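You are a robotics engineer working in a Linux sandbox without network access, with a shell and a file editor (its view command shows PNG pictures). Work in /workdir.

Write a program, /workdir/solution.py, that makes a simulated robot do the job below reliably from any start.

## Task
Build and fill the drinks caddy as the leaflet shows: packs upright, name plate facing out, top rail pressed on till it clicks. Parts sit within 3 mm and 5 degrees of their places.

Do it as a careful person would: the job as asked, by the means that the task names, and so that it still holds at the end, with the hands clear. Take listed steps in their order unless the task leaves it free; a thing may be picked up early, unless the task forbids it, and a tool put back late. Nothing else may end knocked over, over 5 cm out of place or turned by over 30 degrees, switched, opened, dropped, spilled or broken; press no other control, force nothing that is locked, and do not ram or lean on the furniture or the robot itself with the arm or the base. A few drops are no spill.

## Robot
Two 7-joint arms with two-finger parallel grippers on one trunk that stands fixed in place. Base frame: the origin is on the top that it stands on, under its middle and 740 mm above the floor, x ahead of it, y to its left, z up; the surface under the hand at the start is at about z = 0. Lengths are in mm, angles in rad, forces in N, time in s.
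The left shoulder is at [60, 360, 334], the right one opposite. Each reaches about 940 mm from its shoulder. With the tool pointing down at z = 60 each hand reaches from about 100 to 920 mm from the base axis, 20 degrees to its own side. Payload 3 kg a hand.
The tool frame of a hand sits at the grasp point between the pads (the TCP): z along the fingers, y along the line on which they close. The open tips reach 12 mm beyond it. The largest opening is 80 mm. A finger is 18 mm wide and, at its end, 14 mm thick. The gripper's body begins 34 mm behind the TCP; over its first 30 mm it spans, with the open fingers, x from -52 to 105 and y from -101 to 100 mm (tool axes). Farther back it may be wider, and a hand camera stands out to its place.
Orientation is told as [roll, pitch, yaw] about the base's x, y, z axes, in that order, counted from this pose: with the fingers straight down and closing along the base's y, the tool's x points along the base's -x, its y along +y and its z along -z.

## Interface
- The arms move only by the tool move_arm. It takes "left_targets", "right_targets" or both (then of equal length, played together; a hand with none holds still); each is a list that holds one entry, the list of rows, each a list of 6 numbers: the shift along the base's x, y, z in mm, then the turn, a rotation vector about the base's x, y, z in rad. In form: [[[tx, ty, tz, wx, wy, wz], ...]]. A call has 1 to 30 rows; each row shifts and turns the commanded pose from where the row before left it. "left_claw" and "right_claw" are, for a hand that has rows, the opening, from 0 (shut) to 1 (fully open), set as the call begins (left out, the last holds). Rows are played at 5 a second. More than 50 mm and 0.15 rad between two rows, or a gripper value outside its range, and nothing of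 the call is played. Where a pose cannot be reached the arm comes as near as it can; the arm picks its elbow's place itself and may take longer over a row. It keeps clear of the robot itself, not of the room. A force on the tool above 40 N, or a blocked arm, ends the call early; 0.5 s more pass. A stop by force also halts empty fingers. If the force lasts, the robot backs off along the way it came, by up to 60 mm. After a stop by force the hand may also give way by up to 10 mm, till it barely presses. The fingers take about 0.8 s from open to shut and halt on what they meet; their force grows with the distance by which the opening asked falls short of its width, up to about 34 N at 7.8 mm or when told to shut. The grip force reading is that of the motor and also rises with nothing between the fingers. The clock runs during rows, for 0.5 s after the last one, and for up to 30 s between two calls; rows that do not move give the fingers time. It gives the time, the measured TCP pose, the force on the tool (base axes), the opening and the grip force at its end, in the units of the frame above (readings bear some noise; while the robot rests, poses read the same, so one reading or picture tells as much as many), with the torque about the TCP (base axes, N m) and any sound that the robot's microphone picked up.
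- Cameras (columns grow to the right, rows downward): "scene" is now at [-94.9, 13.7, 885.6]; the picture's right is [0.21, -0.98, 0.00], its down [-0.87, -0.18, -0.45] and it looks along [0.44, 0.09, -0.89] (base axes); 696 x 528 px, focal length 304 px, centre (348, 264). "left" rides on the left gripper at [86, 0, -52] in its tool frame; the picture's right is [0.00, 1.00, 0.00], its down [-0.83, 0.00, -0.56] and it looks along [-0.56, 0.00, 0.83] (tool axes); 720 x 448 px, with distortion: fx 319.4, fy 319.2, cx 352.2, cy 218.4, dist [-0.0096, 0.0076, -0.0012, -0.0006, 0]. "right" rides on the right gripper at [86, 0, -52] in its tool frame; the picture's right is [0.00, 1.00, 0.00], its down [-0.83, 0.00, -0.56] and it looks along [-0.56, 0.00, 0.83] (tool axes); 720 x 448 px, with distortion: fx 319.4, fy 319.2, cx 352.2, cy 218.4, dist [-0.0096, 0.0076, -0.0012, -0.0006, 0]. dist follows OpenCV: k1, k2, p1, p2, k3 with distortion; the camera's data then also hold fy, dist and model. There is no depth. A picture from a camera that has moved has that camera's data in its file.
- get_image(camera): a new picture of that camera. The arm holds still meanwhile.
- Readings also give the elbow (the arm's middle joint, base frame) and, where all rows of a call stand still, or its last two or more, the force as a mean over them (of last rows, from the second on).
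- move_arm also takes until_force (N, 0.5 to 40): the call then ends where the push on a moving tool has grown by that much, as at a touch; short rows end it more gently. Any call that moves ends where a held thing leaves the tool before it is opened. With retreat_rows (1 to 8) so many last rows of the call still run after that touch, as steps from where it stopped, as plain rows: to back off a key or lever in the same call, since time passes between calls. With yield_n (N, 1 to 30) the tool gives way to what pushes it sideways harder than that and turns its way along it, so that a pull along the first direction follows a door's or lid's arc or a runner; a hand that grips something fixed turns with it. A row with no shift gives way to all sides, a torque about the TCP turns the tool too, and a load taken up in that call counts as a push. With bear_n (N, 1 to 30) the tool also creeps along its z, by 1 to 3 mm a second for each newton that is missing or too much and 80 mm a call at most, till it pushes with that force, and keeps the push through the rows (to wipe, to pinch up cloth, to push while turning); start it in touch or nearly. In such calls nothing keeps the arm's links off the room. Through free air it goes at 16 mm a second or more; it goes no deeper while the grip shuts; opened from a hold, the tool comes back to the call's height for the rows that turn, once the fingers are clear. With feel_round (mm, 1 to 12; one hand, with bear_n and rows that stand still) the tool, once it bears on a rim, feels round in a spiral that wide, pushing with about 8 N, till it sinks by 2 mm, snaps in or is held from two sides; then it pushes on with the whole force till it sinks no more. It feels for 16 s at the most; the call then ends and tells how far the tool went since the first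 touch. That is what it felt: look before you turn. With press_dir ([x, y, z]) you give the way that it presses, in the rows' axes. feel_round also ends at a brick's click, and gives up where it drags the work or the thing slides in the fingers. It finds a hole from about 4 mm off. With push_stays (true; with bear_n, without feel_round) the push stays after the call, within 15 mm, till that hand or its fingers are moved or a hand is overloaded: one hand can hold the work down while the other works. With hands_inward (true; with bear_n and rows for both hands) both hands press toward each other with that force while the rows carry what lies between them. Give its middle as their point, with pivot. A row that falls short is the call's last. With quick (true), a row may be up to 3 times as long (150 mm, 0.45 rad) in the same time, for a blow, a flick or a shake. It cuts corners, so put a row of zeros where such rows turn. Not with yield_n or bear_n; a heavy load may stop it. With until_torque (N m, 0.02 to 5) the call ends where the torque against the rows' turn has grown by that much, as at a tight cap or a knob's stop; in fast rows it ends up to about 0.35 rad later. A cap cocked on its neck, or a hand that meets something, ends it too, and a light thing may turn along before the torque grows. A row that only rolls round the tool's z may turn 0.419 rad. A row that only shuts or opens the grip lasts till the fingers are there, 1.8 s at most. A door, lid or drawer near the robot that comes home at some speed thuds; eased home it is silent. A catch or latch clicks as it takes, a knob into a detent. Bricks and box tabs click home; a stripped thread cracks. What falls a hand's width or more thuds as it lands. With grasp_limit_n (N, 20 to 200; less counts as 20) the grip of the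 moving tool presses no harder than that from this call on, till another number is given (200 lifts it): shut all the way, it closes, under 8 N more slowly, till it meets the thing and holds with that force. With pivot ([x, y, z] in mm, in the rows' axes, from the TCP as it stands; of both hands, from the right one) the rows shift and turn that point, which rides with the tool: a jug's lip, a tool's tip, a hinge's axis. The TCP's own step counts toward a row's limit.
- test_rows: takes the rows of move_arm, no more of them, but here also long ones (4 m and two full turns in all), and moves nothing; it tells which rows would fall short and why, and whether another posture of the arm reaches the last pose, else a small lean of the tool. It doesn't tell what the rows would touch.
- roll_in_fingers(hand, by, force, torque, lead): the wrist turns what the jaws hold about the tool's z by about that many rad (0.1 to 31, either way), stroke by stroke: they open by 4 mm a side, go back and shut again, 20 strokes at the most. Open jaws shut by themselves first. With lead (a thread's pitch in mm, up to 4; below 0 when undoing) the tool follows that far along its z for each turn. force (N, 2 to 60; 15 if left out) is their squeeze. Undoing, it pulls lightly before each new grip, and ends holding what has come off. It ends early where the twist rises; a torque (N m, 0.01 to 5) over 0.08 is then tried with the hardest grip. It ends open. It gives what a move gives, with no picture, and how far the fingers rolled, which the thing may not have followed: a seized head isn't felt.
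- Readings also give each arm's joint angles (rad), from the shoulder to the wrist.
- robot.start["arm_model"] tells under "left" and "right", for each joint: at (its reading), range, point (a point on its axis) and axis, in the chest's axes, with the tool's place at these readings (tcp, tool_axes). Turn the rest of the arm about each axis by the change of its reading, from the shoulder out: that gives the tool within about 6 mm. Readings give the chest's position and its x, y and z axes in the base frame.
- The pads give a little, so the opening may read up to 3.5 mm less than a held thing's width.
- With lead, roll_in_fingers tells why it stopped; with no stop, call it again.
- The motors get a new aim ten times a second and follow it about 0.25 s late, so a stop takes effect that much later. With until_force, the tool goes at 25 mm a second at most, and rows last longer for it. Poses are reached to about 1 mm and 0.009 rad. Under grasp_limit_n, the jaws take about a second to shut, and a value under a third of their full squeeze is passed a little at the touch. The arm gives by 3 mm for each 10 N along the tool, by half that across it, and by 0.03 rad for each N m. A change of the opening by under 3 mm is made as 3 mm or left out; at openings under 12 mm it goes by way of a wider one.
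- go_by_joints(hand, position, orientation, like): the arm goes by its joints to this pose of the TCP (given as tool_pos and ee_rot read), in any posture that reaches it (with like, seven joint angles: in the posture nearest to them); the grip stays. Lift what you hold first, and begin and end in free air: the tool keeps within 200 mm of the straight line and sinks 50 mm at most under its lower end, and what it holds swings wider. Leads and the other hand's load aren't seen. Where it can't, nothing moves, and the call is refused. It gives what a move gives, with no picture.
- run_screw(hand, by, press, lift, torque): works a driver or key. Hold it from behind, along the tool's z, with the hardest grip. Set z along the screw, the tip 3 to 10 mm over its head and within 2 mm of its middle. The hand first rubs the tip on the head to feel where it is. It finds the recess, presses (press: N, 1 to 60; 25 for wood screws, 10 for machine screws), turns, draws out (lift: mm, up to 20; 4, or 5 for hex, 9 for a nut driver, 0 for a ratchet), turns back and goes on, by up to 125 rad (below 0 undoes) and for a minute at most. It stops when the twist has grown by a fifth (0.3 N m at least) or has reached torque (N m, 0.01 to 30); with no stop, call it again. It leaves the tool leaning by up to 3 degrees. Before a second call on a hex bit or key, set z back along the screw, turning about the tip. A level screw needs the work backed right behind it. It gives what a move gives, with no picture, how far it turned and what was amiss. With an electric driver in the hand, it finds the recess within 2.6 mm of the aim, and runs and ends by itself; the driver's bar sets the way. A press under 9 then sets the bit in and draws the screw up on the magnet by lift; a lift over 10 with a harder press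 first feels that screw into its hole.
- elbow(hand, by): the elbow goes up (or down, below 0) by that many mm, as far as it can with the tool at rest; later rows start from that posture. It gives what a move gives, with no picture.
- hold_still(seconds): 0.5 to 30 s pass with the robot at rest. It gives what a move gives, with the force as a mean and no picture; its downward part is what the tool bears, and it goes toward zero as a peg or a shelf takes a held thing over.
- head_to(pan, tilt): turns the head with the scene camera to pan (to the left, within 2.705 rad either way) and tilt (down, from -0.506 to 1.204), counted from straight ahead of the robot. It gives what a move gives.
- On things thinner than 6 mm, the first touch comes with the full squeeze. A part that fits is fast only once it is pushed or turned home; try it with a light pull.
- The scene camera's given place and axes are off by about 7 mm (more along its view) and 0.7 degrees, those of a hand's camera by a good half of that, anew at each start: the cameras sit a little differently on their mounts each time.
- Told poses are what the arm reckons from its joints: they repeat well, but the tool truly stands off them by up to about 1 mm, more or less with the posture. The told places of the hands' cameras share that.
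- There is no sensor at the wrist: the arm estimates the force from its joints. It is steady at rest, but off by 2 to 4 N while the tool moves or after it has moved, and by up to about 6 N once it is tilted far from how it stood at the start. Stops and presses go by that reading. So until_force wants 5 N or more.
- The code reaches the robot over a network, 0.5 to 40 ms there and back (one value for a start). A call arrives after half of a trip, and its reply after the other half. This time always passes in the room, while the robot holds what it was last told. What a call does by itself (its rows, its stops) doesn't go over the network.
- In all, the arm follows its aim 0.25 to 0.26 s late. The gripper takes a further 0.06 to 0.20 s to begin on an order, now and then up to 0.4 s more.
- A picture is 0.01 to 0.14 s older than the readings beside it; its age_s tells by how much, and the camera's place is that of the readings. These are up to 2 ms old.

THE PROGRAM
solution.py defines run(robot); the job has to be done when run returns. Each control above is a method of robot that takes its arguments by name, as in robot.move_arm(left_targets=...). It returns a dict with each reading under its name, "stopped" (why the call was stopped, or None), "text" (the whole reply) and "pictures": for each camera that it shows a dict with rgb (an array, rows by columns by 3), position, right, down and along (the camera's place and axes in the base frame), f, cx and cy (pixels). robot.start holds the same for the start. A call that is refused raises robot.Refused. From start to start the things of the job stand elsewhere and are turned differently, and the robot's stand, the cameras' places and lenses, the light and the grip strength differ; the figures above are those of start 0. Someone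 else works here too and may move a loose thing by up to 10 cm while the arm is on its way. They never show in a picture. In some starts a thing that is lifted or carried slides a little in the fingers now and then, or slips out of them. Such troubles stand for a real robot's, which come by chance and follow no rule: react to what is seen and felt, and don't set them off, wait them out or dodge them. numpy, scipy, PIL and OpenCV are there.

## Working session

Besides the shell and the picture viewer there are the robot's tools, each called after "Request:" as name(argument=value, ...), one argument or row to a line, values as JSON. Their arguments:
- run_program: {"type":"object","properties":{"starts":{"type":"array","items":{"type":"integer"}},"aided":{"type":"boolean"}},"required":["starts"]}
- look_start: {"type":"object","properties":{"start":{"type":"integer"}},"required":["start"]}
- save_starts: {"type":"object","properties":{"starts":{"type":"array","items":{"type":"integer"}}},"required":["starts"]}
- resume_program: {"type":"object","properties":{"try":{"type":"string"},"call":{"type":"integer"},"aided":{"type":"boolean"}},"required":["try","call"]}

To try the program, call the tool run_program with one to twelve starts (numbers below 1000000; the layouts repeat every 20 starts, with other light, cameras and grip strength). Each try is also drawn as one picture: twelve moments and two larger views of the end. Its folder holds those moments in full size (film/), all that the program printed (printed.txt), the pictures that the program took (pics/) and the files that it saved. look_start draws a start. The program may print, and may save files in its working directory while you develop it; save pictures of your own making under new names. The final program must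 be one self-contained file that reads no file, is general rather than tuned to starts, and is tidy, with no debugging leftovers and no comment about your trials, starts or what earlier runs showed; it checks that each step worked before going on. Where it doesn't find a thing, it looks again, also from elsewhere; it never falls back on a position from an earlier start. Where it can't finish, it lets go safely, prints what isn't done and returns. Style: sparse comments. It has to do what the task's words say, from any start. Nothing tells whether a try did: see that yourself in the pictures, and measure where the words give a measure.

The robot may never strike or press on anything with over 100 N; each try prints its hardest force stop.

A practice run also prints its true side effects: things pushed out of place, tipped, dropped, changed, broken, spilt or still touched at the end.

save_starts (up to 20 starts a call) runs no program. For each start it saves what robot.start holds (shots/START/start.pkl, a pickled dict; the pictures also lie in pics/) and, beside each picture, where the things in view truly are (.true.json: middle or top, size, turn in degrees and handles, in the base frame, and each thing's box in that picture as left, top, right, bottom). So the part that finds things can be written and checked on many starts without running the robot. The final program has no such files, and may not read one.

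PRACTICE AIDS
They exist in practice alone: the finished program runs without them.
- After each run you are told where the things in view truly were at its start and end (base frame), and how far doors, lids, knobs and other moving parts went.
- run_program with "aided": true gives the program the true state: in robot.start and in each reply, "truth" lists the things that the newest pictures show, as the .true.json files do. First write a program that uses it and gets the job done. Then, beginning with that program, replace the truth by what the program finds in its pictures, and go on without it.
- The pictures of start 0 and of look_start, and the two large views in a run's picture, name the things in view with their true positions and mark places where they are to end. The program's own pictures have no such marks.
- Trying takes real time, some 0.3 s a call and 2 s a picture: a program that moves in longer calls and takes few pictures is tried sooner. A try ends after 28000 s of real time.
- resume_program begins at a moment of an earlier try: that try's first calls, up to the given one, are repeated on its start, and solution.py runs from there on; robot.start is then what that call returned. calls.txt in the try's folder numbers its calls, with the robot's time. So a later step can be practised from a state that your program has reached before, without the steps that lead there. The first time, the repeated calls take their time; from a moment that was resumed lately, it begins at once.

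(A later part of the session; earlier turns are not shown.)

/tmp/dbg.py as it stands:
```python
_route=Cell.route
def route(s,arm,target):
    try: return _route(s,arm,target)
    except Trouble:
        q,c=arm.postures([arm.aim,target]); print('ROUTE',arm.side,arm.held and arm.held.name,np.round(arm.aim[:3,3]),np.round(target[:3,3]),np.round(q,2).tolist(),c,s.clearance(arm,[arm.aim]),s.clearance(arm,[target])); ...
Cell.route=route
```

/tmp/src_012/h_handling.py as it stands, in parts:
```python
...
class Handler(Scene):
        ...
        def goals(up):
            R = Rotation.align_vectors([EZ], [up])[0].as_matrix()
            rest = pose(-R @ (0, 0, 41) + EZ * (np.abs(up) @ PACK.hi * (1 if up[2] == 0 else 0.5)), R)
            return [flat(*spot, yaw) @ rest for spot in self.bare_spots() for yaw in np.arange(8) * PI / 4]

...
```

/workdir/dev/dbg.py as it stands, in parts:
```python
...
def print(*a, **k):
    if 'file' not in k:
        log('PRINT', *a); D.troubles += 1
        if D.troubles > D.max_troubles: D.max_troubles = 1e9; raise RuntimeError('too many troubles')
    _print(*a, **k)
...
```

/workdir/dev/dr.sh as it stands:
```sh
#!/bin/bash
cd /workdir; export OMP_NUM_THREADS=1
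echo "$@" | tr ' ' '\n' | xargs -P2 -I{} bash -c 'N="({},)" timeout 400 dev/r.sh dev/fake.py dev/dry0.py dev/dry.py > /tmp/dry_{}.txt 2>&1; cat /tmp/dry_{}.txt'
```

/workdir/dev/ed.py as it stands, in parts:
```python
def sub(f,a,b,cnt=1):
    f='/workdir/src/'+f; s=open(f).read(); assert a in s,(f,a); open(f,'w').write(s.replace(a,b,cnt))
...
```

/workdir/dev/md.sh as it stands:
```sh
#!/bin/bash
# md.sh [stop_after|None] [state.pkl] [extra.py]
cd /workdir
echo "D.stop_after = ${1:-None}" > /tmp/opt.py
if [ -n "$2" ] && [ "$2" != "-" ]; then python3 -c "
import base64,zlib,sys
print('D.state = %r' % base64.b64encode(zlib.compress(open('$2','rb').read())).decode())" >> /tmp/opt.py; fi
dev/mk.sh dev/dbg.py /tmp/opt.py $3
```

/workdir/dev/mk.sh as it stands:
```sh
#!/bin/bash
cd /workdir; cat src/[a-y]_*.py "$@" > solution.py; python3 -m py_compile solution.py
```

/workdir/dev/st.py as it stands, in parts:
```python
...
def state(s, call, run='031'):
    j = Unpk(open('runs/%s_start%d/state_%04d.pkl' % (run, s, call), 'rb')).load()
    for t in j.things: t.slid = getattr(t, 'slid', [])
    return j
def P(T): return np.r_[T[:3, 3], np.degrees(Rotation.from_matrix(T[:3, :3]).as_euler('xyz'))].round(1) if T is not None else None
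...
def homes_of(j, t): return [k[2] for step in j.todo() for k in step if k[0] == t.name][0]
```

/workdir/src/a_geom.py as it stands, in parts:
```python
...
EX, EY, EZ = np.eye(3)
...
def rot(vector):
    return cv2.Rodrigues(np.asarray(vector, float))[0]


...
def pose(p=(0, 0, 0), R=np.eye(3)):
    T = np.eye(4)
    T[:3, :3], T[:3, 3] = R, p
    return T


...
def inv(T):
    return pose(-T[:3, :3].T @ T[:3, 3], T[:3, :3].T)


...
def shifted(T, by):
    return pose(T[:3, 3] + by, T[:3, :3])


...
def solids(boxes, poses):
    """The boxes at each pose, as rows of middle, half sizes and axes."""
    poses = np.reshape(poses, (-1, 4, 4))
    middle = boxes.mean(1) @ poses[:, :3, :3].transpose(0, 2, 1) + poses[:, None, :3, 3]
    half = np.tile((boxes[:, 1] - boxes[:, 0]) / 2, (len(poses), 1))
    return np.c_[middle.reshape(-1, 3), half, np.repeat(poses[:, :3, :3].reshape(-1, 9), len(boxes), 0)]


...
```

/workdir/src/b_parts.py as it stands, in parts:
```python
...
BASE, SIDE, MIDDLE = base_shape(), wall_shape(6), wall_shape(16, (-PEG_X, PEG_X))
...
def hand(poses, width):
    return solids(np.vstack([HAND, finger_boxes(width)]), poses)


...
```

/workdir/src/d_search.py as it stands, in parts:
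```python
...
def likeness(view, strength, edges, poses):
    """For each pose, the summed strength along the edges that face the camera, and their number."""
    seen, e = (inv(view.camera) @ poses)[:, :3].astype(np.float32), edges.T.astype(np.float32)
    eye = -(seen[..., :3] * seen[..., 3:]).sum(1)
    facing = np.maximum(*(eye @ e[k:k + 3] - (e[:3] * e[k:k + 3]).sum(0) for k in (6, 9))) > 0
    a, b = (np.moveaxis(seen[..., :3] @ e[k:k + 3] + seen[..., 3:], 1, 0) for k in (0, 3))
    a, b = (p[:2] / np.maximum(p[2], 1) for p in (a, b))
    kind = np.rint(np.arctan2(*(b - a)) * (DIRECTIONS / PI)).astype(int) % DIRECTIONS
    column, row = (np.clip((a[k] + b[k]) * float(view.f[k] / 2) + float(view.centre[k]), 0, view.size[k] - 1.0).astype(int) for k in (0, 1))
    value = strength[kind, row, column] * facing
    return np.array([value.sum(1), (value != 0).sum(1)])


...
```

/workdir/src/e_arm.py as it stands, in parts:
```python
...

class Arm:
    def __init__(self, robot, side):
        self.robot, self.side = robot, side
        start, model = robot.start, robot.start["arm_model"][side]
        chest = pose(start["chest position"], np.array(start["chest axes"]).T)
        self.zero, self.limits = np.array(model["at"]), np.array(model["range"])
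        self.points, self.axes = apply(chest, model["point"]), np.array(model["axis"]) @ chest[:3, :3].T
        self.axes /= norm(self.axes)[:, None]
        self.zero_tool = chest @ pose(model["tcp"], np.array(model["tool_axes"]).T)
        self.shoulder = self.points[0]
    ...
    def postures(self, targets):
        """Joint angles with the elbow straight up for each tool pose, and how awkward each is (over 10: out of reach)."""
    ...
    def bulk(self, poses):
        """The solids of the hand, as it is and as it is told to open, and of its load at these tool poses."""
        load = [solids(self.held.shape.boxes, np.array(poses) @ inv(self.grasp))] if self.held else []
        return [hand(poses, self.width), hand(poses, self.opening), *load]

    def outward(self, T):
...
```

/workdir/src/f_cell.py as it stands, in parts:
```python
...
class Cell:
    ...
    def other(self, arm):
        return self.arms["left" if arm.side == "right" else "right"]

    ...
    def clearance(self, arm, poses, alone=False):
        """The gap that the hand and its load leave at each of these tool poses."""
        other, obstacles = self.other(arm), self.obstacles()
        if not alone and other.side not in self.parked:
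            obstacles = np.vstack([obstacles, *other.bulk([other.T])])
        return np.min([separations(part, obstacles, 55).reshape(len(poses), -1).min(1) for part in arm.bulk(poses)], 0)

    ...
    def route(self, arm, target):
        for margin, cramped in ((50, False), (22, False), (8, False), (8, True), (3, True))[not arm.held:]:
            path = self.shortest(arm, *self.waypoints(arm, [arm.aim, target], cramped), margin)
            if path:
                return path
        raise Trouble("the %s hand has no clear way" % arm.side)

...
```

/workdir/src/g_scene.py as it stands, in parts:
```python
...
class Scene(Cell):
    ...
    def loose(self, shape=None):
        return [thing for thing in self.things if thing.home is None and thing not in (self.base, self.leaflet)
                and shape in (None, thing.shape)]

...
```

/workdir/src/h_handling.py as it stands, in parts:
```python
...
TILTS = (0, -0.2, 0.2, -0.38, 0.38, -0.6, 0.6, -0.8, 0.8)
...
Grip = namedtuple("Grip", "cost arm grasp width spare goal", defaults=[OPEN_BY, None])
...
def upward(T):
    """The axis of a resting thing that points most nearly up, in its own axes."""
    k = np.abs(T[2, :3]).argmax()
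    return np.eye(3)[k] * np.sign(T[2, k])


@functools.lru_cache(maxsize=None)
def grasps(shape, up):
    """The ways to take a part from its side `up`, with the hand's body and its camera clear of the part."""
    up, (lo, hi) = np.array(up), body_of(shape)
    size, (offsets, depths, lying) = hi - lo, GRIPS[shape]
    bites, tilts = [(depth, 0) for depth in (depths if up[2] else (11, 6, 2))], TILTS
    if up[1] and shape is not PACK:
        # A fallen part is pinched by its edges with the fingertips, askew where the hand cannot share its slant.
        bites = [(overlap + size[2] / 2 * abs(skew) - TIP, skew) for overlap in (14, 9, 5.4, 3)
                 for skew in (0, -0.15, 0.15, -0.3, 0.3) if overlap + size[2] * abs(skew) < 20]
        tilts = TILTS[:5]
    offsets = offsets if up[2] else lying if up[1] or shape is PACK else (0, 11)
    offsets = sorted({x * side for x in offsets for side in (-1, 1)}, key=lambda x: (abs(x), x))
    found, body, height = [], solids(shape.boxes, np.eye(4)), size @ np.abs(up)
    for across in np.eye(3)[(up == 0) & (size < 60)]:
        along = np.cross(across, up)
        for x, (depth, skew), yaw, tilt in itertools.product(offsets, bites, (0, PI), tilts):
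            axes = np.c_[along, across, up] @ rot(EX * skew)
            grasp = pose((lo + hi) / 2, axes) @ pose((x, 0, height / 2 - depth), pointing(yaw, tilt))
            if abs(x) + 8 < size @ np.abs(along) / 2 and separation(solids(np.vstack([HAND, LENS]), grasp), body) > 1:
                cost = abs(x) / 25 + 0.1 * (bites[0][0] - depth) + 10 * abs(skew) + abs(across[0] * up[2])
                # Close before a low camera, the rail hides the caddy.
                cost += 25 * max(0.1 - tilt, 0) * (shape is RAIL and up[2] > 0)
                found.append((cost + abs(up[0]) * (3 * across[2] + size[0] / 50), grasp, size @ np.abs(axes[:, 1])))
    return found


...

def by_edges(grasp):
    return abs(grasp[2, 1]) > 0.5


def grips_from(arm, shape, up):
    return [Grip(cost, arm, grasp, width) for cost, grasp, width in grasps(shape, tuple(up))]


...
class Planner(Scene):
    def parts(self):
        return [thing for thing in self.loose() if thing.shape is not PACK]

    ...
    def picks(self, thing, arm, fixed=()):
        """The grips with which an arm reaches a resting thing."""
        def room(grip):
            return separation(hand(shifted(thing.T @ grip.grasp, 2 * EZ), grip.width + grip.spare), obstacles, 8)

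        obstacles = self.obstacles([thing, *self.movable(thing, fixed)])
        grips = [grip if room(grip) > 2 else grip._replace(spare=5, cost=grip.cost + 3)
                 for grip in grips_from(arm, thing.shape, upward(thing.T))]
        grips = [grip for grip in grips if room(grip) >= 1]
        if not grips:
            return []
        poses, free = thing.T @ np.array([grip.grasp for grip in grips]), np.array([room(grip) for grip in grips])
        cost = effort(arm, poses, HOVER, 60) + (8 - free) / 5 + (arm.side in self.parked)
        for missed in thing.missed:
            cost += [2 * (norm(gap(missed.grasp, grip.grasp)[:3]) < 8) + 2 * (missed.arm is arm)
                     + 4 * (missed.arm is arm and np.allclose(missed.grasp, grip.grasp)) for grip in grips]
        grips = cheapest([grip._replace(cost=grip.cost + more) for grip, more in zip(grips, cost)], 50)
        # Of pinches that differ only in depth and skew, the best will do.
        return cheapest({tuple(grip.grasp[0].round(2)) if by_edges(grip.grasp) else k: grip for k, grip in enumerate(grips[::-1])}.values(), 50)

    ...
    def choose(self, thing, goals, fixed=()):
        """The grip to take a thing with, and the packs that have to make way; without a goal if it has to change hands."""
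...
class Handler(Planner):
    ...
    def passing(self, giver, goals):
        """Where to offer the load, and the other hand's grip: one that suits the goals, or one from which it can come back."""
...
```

```bash
cd /workdir; for s in 150 154; do echo == $s; grep -E "DROPPED|DRAG|SHOVE|STROKE|found again|TAKE|HANDOVER|PRINT|LEANS" runs/032_start$s/log.txt | cut -c1-200 | tail -n +4 | head -24; done; grep -E "inspected|INSPECT" runs/032_start151/log.txt | cut -c1-200
```

```text
== 150
[107 236s r491] DROPPED middle wall 15 of 17 [300.2 208.3 139.4   0.1  -0.1   3.4] on base [  -0.1    0.3  139.9    0.1   -0.1 -179.8]
[107 236s r491] PRINT Trying again: test drop
[124 265s r540] LEANS pic 31 [('long side', array([  0. ,  41. ,  10. ,  13.7,   0. , 180. ]))]
[124 265s r646] found again [308.2 217.3  19.8  52.8  -2.    3.8] truth thick middle wall [309.0, 191.0, 40.0] d=[ 0.2 -0.8  0.3] yaw -176.0 tilt 54 lost: []
[124 265s r647] STROKE left on base [  28.    53.8   75.1 -180.   -21.8  -90. ] [  0.   -12.81   0.  ]
[147 348s r754] LEANS pic 36 [('long side', array([  0. ,  41. ,  10. ,  13.7,   0. , 180. ]))]
[147 348s r754] STROKE left on base [  28.    53.8   75.1 -180.   -21.8  -90. ] [  0.   -12.83   0.  ]
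[170 402s r834] LEANS pic 40 [('long side', array([  0.,  41.,  10.,  14.,   0., 180.]))]
[170 402s r835] STROKE left on base [  28.    54.1   75.  -180.   -21.8  -90. ] [ -0.   -13.06   0.  ]
[193 456s r919] LEANS pic 44 [('long side', array([  0. ,  41. ,  10. ,  14.4,   0. , 180. ]))]
[193 456s r919] PRINT The long side still leans.
[193 456s r926] DRAG middle wall [308.2 217.3  19.8  52.8  -2.    3.8]
[193 456s r944] STROKE right on base [ -8.1  12.9  58.8 180.   11.5  90.6] [-59.82 -18.6    0.  ]
[211 514s r1159] found again [ 311.2  219.1   19.8  -55.8    1.9 -175.6] truth thick middle wall [312.0, 191.0, 39.0] d=[ 0.7  0.  -0.1] yaw -176.0 tilt 57 lost: []
[211 514s r1161] PRINT Trying again: the middle wall lay where no grip suited it
[211 514s r1166] DRAG middle wall [ 311.2  219.1   19.8  -55.8    1.9 -175.6]
[211 514s r1185] STROKE right on base [ -11.3   12.3   57.1 -180.    11.5   91.1] [-59.65 -19.12   0.  ]
[227 581s r1421] found again [ 311.8  219.1   20.4  -59.4    1.8 -175.8] truth thick middle wall [313.0, 190.0, 38.0] d=[ 0.4 -0.2 -0.3] yaw -176.0 tilt 60 lost: []
[227 581s r1423] PRINT Trying again: the middle wall lay where no grip suited it
[227 581s r1427] DRAG middle wall [ 311.8  219.1   20.4  -59.4    1.8 -175.8]
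[227 581s r1432] SHOVE left [173.8 185.7  46.7 180.  -21.8  94.2] [-8.98 -0.66  0.  ] [34.91  2.56  0.  ]
    T = thing.T; log('DRAG', thing.name, P(T)); o(s, thing, goals); log('dragged', G(T, thing.T))
    def _(o, s, arm, T, moves): log('SHOVE', arm.side, P(T), moves[0], moves[-1]); o(s, arm, T, moves)
== 154
[118 266s r610] DROPPED middle wall 28 of 29 [298.1 180.7 138.6   0.   -0.  -88.3] on base [ -0.   -0.1 139.4   0.   -0.   -0.2]
[118 266s r610] PRINT Trying again: test drop
[135 296s r822] found again [296.8 180.6  12.2 -16.8   0.1 -88.2] truth thick middle wall [307.0, 181.0, 45.0] d=[-0.4 -0.1 -0.3] yaw 92.0 tilt 17 lost: []
[135 296s r825] DRAG middle wall [296.8 180.6  12.2 -16.8   0.1 -88.2]
[135 296s r831] SHOVE right [ 309.1   41.8   50.6 -180.     0.   -88.2] [ 0.29 -9.    0.  ] [-1.13 34.98  0.  ]
[149 354s r995] found again [295.8 187.7  12.1 -16.7  -0.1 -87.9] truth thick middle wall [306.0, 188.0, 45.0] d=[-0.5  0.1 -0.3] yaw 92.0 tilt 16 lost: []
[149 354s r997] PRINT Trying again: the middle wall lay where no grip suited it
[149 354s r999] DRAG middle wall [295.8 187.7  12.1 -16.7  -0.1 -87.9]
[149 354s r1005] SHOVE right [308.6  49.   50.6 180.    0.  -87.9] [ 0.33 -8.99  0.  ] [-2.58 69.95  0.  ]
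[170 426s r1282] found again [294.  220.1  11.8 -16.4   0.1 -87.3] truth thick middle wall [304.0, 220.0, 45.0] d=[-0.4  0.5 -0.6] yaw 93.0 tilt 16 lost: []
[170 426s r1283] PRINT Trying again: the middle wall lay where no grip suited it
[170 426s r1300] DRAG middle wall [294.  220.1  11.8 -16.4   0.1 -87.3]
[170 426s r1307] SHOVE right [ 308.2   81.5   50.3 -180.   -11.5  -87.3] [ 0.43 -8.99  0.  ] [-1.65 34.96  0.  ]
[197 507s r1478] found again [293.7 220.4  12.1 -17.2  -0.  -87.3] truth thick middle wall [304.0, 221.0, 45.0] d=[-0.2 -0.1 -0.4] yaw 93.0 tilt 17 lost: []
[197 507s r1479] TAKE long side left [255.3 217.2   9.8  -0.3  -0.   92.8] grasp [  0.    0.   46.  180.  -21.8  -0. ] w 6.0 cost 1.3 goal [255.9 185.8   9.9   0.    0.   92.1]
    log('TAKE', thing.name, grip.arm.side, P(thing.T), 'grasp', P(grip.grasp), 'w', grip.width, 'cost %.1f' % grip.cost, 'goal', P(grip.goal)); r = o(s, thing, grip, *a, **k); log('taken', r); return 
[204 481s r1122] INSPECT middle wall [116.1  20.2  27.1 -94.4  -2.5 161.6]
[209 495s r1174] inspected [120.3  11.8  27.4 -93.6  -2.6 146.4]
```

```bash
cd /workdir; cat dev/st.py; cat dev/tdrag.py; ls runs/032_start154/*.pkl runs/032_start150/*.pkl; cat dev/r.sh; sed -n 1,110p src/b_parts.py
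```

```text
import pickle, time
SHAPES = {k: v for k, v in list(globals().items()) if isinstance(v, Shape)}
class Unpk(pickle.Unpickler):
    def persistent_load(s, k): return None if k in ('robot', 'view') else SHAPES[k]
    def find_class(s, m, n): return (lambda name: globals()[name]) if n == 'eval' else super().find_class(m, n)
def state(s, call, run='031'):
    j = Unpk(open('runs/%s_start%d/state_%04d.pkl' % (run, s, call), 'rb')).load()
    for t in j.things: t.slid = getattr(t, 'slid', [])
    return j
def P(T): return np.r_[T[:3, 3], np.degrees(Rotation.from_matrix(T[:3, :3]).as_euler('xyz'))].round(1) if T is not None else None
np.set_printoptions(precision=2, suppress=True, linewidth=200)
def homes_of(j, t): return [k[2] for step in j.todo() for k in step if k[0] == t.name][0]
import os
for s, call, name in eval(os.environ['C']):
    j = state(s, call); t = [t for t in j.loose() if t.name == name and t.T[2, 2] < 0.99][0]
    j.stroke = lambda arm, T, move: print('   STROKE', arm.side, P(T), move)
    j.shove = lambda arm, T, moves: print('   SHOVE', arm.side, P(T), moves[0], moves[-1])
    j.set_aside = lambda t, w=(): print('   ASIDE', t.name)
    for x in j.things:
        if x.tipped: x.home, x.T = upright(x.home), upright(x.T)
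    print(s, call, name, P(t.T))
    for k in range(4):
        t0 = time.time(); goals = j.spots_for(PACK, upward(t.T)) if t.shape is PACK else j.goals(homes_of(j, t))
        if j.choose(t, goals, j.parts())[0]: print('   grip'); break
        j.drag(t, goals); t.lost = False; print('   ->', P(t.T), t.middle, round(time.time() - t0))
runs/032_start150/state_0055.pkl
runs/032_start150/state_0081.pkl
runs/032_start150/state_0099.pkl
runs/032_start150/state_0193.pkl
runs/032_start150/state_0211.pkl
runs/032_start150/state_0227.pkl
runs/032_start150/views.pkl
runs/032_start154/state_0055.pkl
runs/032_start154/state_0083.pkl
runs/032_start154/state_0108.pkl
runs/032_start154/state_0135.pkl
runs/032_start154/state_0149.pkl
runs/032_start154/state_0170.pkl
runs/032_start154/views.pkl
#!/bin/bash
cd /workdir; cat src/[a-y]_*.py dev/dv.py "$@" > /tmp/_r$$.py; python3 /tmp/_r$$.py; rm /tmp/_r$$.py


# ---------------------------------------------------------------- parts (mm; x along the part, z up from its foot)

TRAY_TOP, BASE_TOP, GROOVE_FLOOR, WALL_TOP = 10.0, 18.0, 10.0, 64.0
GROOVE_DEPTH = BASE_TOP - GROOVE_FLOOR
FLOORS = (0, TRAY_TOP, 18.5)  # the table, a tray, a rack or the base
SIDE_Y, PLATE_Y, ROW_Y = 41.0, -61.0, 23.0
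NOTCH_X = (-112.0, -56.0, 0.0, 56.0, 112.0)
CELL_X = (-84.0, -28.0, 28.0, 84.0)
PEG_X, PEG_HEIGHT, NOTCH_DEPTH, NOTCH_HALF, BEVEL = 84.0, 14.0, 23.2, 3.6, 1.5
BACK_ROW = ("berry", "coffee", "chai", "malt")
FRONT_ROW = ("orange", "cocoa", "lemon", "mint")
TINTS = {"berry": (0.34, 0.26), "coffee": (0.10, -0.17), "chai": (0.81, -0.23), "malt": (-0.20, 0.25),
         "orange": (0.49, -0.87), "cocoa": (0.41, -0.37), "lemon": (0.17, -1.14), "mint": (-0.29, -0.47)}


def slot_shape():
    shape = Shape([box((-138, 138), (-70, 70), (0, BASE_TOP))])
    shape.rim(around(0, 45.5), around(PLATE_Y, 2.65), BASE_TOP, hole=True, bright=1)
    return shape


def base_shape():
    shape = slot_shape()
    shape.rim((-138, 138), (-70, 70), BASE_TOP)
    for y, half in ((-SIDE_Y, 3.75), (0, 8.75), (SIDE_Y, 3.75)):
        shape.rim(around(0, 127.75), around(y, half), BASE_TOP, hole=True, bright=1)
    return shape


def leaflet_shape():
    shape = Shape([box((-210, 210), (0, 4), (0, 297))])
    for side in (-1, 1):
        shape.edge((210 * side, 0, 3), (210 * side, 0, 294), -EY, side * EX, bright=1)
    shape.edge((-208, 0, 297), (208, 0, 297), -EY, EZ, bright=1)
    shape.edge((-208, 0, 0), (208, 0, 0), -EY, -EZ)
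    return shape


def block_shape(length, thickness, height):
    x, y = around(0, length / 2), around(0, thickness / 2)
    shape = Shape([box(x, y, (0, height))])
    shape.rim(x, y, height)
    shape.rim(x, y, 0, up=-1)
    shape.uprights(x, y, (1, height - 1))
    return shape


def wall_shape(thickness, pegs=()):
    y, top = around(0, thickness / 2), WALL_TOP - GROOVE_FLOOR
    floor = top - NOTCH_DEPTH
    ends = [-127] + [x + s * NOTCH_HALF for x in NOTCH_X for s in (-1, 1)] + [127]
    teeth = list(zip(ends[::2], ends[1::2]))
    shape = Shape([box((-127, 127), y, (0, floor))] + [box(x, y, (floor, top)) for x in teeth]
                  + [box(around(x, 4), (-4, 4), (top, top + PEG_HEIGHT)) for x in pegs])
    for x in teeth:
        shape.rim(np.where(np.abs(x) < 127, x + np.array([BEVEL, -BEVEL]), x), y, top)
    for x in NOTCH_X:
        for s in (-1, 1):
            lip = x + s * NOTCH_HALF
            shape.edge((lip, y[0] + 0.8, top - BEVEL), (lip, y[1] - 0.8, top - BEVEL), (EZ - s * EX) / np.sqrt(2), -s * EX)
        shape.uprights(around(x, NOTCH_HALF), y, (floor + 1, top - 2), notch=True)
        for side in y:
            shape.edge((x - 3, side, floor), (x + 3, side, floor), EZ, np.sign(side) * EY)
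    shape.uprights((-127, 127), y, (1, top - 2))
    shape.rim((-127, 127), y, 0, up=-1)
    shape.posts = [(x, 3.95, top + 2, top + PEG_HEIGHT - 2) for x in pegs]
    return shape


def divider_shape():
    y, top = (-3, 3), WALL_TOP - BASE_TOP
    notches = [around(-SIDE_Y, NOTCH_HALF), around(0, 5 + NOTCH_HALF), around(SIDE_Y, NOTCH_HALF)]
    ends = [-53, *np.ravel(notches), 53]
    shape = Shape([box((-53, 53), y, (NOTCH_DEPTH, top))]
                  + [box(x, y, (0, NOTCH_DEPTH)) for x in zip(ends[::2], ends[1::2])])
    bevelled = around(0, 52.85), around(0, 2.85)
    shape.rim(*bevelled, top - 0.15)
    shape.uprights(*bevelled, (1, top - 1))
    for side in (-1, 1):
        shape.edge((52.85 * side, -2.2, 0.15), (52.85 * side, 2.2, 0.15), side * EX, -EZ)
        for left, right in zip(ends[::2], ends[1::2]):
            shape.edge((left + 2, 2.85 * side, 0.15), (right - 2, 2.85 * side, 0.15), side * EY, -EZ)
    for x in notches:
        shape.uprights(x, y, (2.5, NOTCH_DEPTH - 1), notch=True)
        for side in y:
            shape.edge((x[0] + 1, side, NOTCH_DEPTH), (x[1] - 1, side, NOTCH_DEPTH), -EZ, np.sign(side) * EY)
    return shape


def rail_shape():
    x, y, z = around(0, 93.4), around(0, 7.6), (58.0, 72.4)
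    shape = Shape([box(x, y, z)] + [box(around(s * PEG_X, 6), (-6, 6), (0, z[0])) for s in (-1, 1)])
    shape.rim(x, y, z[1], trim=2)
    shape.rim(x, y, z[0], up=-1, trim=2)
    shape.uprights(x, y, (z[0] + 2, z[1] - 2))
    for s in (-1, 1):
        shape.posts.append((s * PEG_X, 7.9, 3, z[0] - 3))
        for angle in np.arange(8) * PI / 4:
            out = rot(EZ * angle) @ EX
            middle, half = s * PEG_X * EX + 7.7 * out, 2.2 * np.cross(EZ, out)
            shape.edge(middle - half, middle + half, -EZ, out)
    return shape


def rack_shape(part):
    """The two ridges between which a thin part stands on its tray."""
    x, ys = around(0, 0.7 * part.hi[0]), [around(side * (part.hi[1] + 3), 2) for side in (-1, 1)]
    shape = Shape([box(x, y, (0, 9)) for y in ys])
```

```bash
cd /workdir; cp -r src dev/bak/src_1330; cat > /tmp/e.py <<'E'
from ed import *
sub('h_handling.py', '''    bites, tilts = [(depth, 0) for depth in (depths if up[2] else (11, 6, 2))], TILTS
''', '''    bites, tilts = [(depth, 0) for depth in (depths if up[2] else (11, 6, 2))], TILTS
    if up[2] and leaning:
        bites = [(depth, 0) for depth in (depths[0], 3, -1, -4)]
''')
sub('h_handling.py', 'def grasps(shape, up):', 'def grasps(shape, up, leaning):')
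sub('h_handling.py', '''def grips_from(arm, shape, up):
    return [Grip(cost, arm, grasp, width) for cost, grasp, width in grasps(shape, tuple(up))]''',
'''def grips_from(arm, shape, up, leaning=False):
    return [Grip(cost, arm, grasp, width) for cost, grasp, width in grasps(shape, tuple(up), leaning)]''')
sub('h_handling.py', 'for grip in grips_from(arm, thing.shape, upward(thing.T))]', 'for grip in grips_from(arm, thing.shape, upward(thing.T), 0.15 < abs(thing.T[2, 1]) < 0.7)]')
sub('e_arm.py', '''        load = [solids(self.held.shape.boxes, np.array(poses) @ inv(self.grasp))] if self.held else []
        return [hand(poses, self.width), hand(poses, self.opening), *load]
''', '''        loads = [np.array(poses) @ inv(self.grasp)] if self.held else []
        if loads and by_edges(self.grasp) and abs(self.grasp[0, 3]) > 70:
            # Pinched near one end, a long part sags.
            up, down = (np.array(poses) @ pose(R=rot(EY * sag)) @ inv(self.grasp) for sag in (-0.55, 0.55))
            loads.append(np.where((up[:, 2, 3] < down[:, 2, 3])[:, None, None], up, down))
        return [hand(poses, self.width), hand(poses, self.opening), *(solids(self.held.shape.boxes, T) for T in loads)]
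''')
sub('e_arm.py', 'up, down = (np', 'a, b = (np')
sub('e_arm.py', '(up[:, 2, 3] < down[:, 2, 3])[:, None, None], up, down)', '(a[:, 2, 3] < b[:, 2, 3])[:, None, None], a, b)')
sub('h_handling.py', '''def by_edges(grasp):
    return abs(grasp[2, 1]) > 0.5


''', '')
sub('e_arm.py', '''class Arm:
''', '''def by_edges(grasp):
    return abs(grasp[2, 1]) > 0.5


class Arm:
''')
E
PYTHONPATH=dev python3 /tmp/e.py; sed -i 's/def grasps(shape, up, leaning):/def grasps(shape, up, aslant):/; s/if up\[2\] and leaning:/if up[2] and aslant:/; s/def grips_from(arm, shape, up, leaning=False):/def grips_from(arm, shape, up, aslant=False):/; s/grasps(shape, tuple(up), leaning)/grasps(shape, tuple(up), aslant)/' src/h_handling.py
cat > /tmp/t.py <<'E'
for s, call in ((154,135),(150,193),(152,192),(151,191)):
    j = state(s, call, '032'); t = j.loose(MIDDLE)[0]
    t0=time.time(); goals = j.goals(homes_of(j, t))
    g, b = j.choose(t, goals, j.parts())
    print(s, P(t.T), g and (g.arm.side, P(g.grasp), round(g.cost,1), P(g.goal)), round(time.time()-t0))
    if g and g.goal is None:
        arm = g.arm; arm.held, arm.grasp, arm.opening, arm.width = t, g.grasp, g.width, g.width
        arm.T = arm.aim = shifted(t.T @ g.grasp, EZ*40); arm.q = arm.postures([arm.T])[0][0]; j.parked = {j.other(arm).side}
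        try:
            here, k = j.passing(arm, goals); print('  here', P(here), 'wall', P(here @ inv(g.grasp)), round(time.time()-t0))
            path = j.route(arm, here); print('  route', len(path), [P(T)[:3] for T in path[::4]], j.clearance(arm, path).round())
        except Trouble as e: print('  ', e)
E
dev/r.sh dev/st.py /tmp/t.py
```

```text
154 [296.8 180.6  12.2 -16.8   0.1 -88.2] None 2
150 [308.2 217.3  19.8  52.8  -2.    3.8] None 3
152 [275.6 207.5  20.3  52.9  -2.1  20.2] ('right', array([118. ,   7.5,  28.1, -98.4,  -1.7, 168.7]), np.float64(14.1), None) 2
  here [ 560.  -190.   200.  -168.5  -45.8   90. ] wall [579.3 -82.8 253.9  71.7  34.6 -87.3] 3
  route 26 [array([377.4, 234.5, 120.9]), array([318.5, 181.7, 210. ]), array([346.2,  32.4, 282.2]), array([329.2, -91.5, 300. ]), array([ 395.7, -104.8,  271.6]), array([ 474.3, -133.6,  238.7]), array([ 560., -190.,  200.])] [-55. -32.  -9.  -4.  -4.  -7.   7.  34.  55.  55.  52.  50.  50.  55.  55.  55.  55.  55.  55.  55.  55.  55.  55.  47.  30.  30.]
151 [322.1 247.1  20.9  49.6  -2.4  81.8] ('left', array([118. ,  11. ,  28.7, -98. ,  -3.2, 158.4]), np.float64(16.1), None) 2
  here [ 480.   -90.   230.  -141.   -28.6 -165.2] wall [ 367.2 -136.1  225.5   47.2   11.    28.6] 3
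  route 17 [array([377. , 360.3, 120.1]), array([433.2, 360.8, 212.8]), array([507.3, 206.8, 234.9]), array([515.5,  34.6, 237.9]), array([480., -90., 230.])] [-22.   8.  37.  38.  38.  40.  20.  18.  30.  24.  32.  40.  37.  40.  48.  55.  55.]
```

```bash
cd /workdir; cat > /tmp/e.py <<'E'
from ed import *
sub('h_handling.py', '''    if up[2] and aslant:
        bites = [(depth, 0) for depth in (depths[0], 3, -1, -4)]
''', '')
sub('h_handling.py', 'def grasps(shape, up, aslant):', 'def grasps(shape, up):')
sub('h_handling.py', 'def grips_from(arm, shape, up, aslant=False):', 'def grips_from(arm, shape, up):')
sub('h_handling.py', 'grasps(shape, tuple(up), aslant)', 'grasps(shape, tuple(up))')
sub('h_handling.py', ', 0.15 < abs(thing.T[2, 1]) < 0.7)]', ')]')
E
PYTHONPATH=dev python3 /tmp/e.py; diff -r src dev/bak/src_1330; time dev/dr.sh 3 12 2>&1 | tail -12; sed -n 296,340p src/i_job.py
```

```text
diff -r src/e_arm.py dev/bak/src_1330/e_arm.py
14,17d13
< def by_edges(grasp):
<     return abs(grasp[2, 1]) > 0.5
< 
< 
163,168c159,160
<         loads = [np.array(poses) @ inv(self.grasp)] if self.held else []
<         if loads and by_edges(self.grasp) and abs(self.grasp[0, 3]) > 70:
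<             # Pinched near one end, a long part sags.
<             a, b = (np.array(poses) @ pose(R=rot(EY * sag)) @ inv(self.grasp) for sag in (-0.55, 0.55))
<             loads.append(np.where((a[:, 2, 3] < b[:, 2, 3])[:, None, None], a, b))
<         return [hand(poses, self.width), hand(poses, self.opening), *(solids(self.held.shape.boxes, T) for T in loads)]
---
>         load = [solids(self.held.shape.boxes, np.array(poses) @ inv(self.grasp))] if self.held else []
>         return [hand(poses, self.width), hand(poses, self.opening), *load]
diff -r src/h_handling.py dev/bak/src_1330/h_handling.py
79a80,83
> def by_edges(grasp):
>     return abs(grasp[2, 1]) > 0.5
> 
> 
12 rows 2182 100s coc/L(0.0;c0)>asidenam/L(0.6;c7)>0.6;0 lon/L(0.4,x-84;c4)>0.4;0 lon/L(0.4;c1)>0.4;0 mid/L(0.2,x-28;c4)>0.2;1 div/L(0.4;c4)>0.4;0 div/L(0.2;c4)>0.2;0 div/L(0.2;c2)>0.2;0 div(0.4;c3)>0.4;0 cha(0.2;c0)>asidediv/L(0.4;c3)>0.4;0 mal/L(0.4;c2)>0.4;0 cha/L(0.4;c1)>0.4;0 cof/L(0.2;c1)>0.2;0 ber/L(0.2;c1)>0.2;0 min/L(0.6;c2)>0.6;0 lem(0.2;c9)<H0,0>>0.8;0 coc/L(0.4;c2)>0.4;0 ora/L(0.6;c10)>asideora/L(0.2;c2)>0.2;0 top/L(0.4;c3)>0.4;0 
3 rows 2144 142s ber/L(0.0;c0)>asidenam(0.8,x32;c8)>0.8;1 lon/L(0.2,x-28;c3)>0.2;0 lon/L(0.6;c2)>0.6;0 mid/L(0.2;c2)>0.2;0 div(0.4;c3)>0.4;0 div(0.2;c1)>0.2;0 div(0.2;c3)>0.2;0 cha(0.2;c0)>asidediv/L(0.2;c2)>0.2;0 div/L(0.2;c2)>0.2;0 ber/L(0.2;c1)>0.2;0 cha/L(0.2;c0)>0.2;0 mal/L(0.2;c1)>0.2;0 coc/L(0.0;c1)>asidecof/L(0.2;c0)>0.2;0 ora/L(0.4;c2)>0.4;0 coc/L(0.4;c1)>0.4;0 lem(0.4;c7)<H0,0>>0.2;0 min/L(0.2;c1)>0.2;0 top/L(0.2;c1)>0.2;0 
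    def check(self, arm, thing, home):
        """Looks whether a part sits in its place, a second time from aside before believing that it does not."""
        thing.T = self.base.T @ home
        for attempt in range(3):
            views = [arm.look()] if thing.shape is PACK and not attempt else self.glance(arm, thing)
            self.spot(views, self.base, 3)
            thing.lost = False
            if self.sits(views, thing, home):
                return
            error = gap(self.base.T @ home, thing.T)
            if attempt == 1 and not thing.lost and norm(error[:2]) < 4 and 2 < error[2] < LOOSE_AT[thing.shape] + 2:
                self.tamp(thing, error[2])
                thing.T = self.base.T @ home
        raise Trouble("it does not sit in its place")

    def finish(self):
        try:
            self.empty_hands()
        except Trouble as trouble:
            print(trouble)
        for arm in self.arms.values():
            try:
                if arm.side not in self.parked:
                    self.park(arm)
            except Trouble as trouble:
                print(trouble)


def run(robot):
    job = Job(robot)
    try:
        job.work()
    except Trouble as trouble:
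        print("Giving up:", trouble)
        print("Not done:", ", ".join(name for step in job.todo() for name, _, _ in step))
    finally:
        job.finish()
real	2m23.123s
user	3m44.672s
sys	0m11.610s
```

```bash
cd /workdir; dev/md.sh; tail -5 solution.py
```

```text
    try: _run(Spy(robot))
    except Exception:
        log(traceback.format_exc()); _print(traceback.format_exc()[-600:])
    dump(_views, 'views.pkl'); log('END')
D.stop_after = None
```

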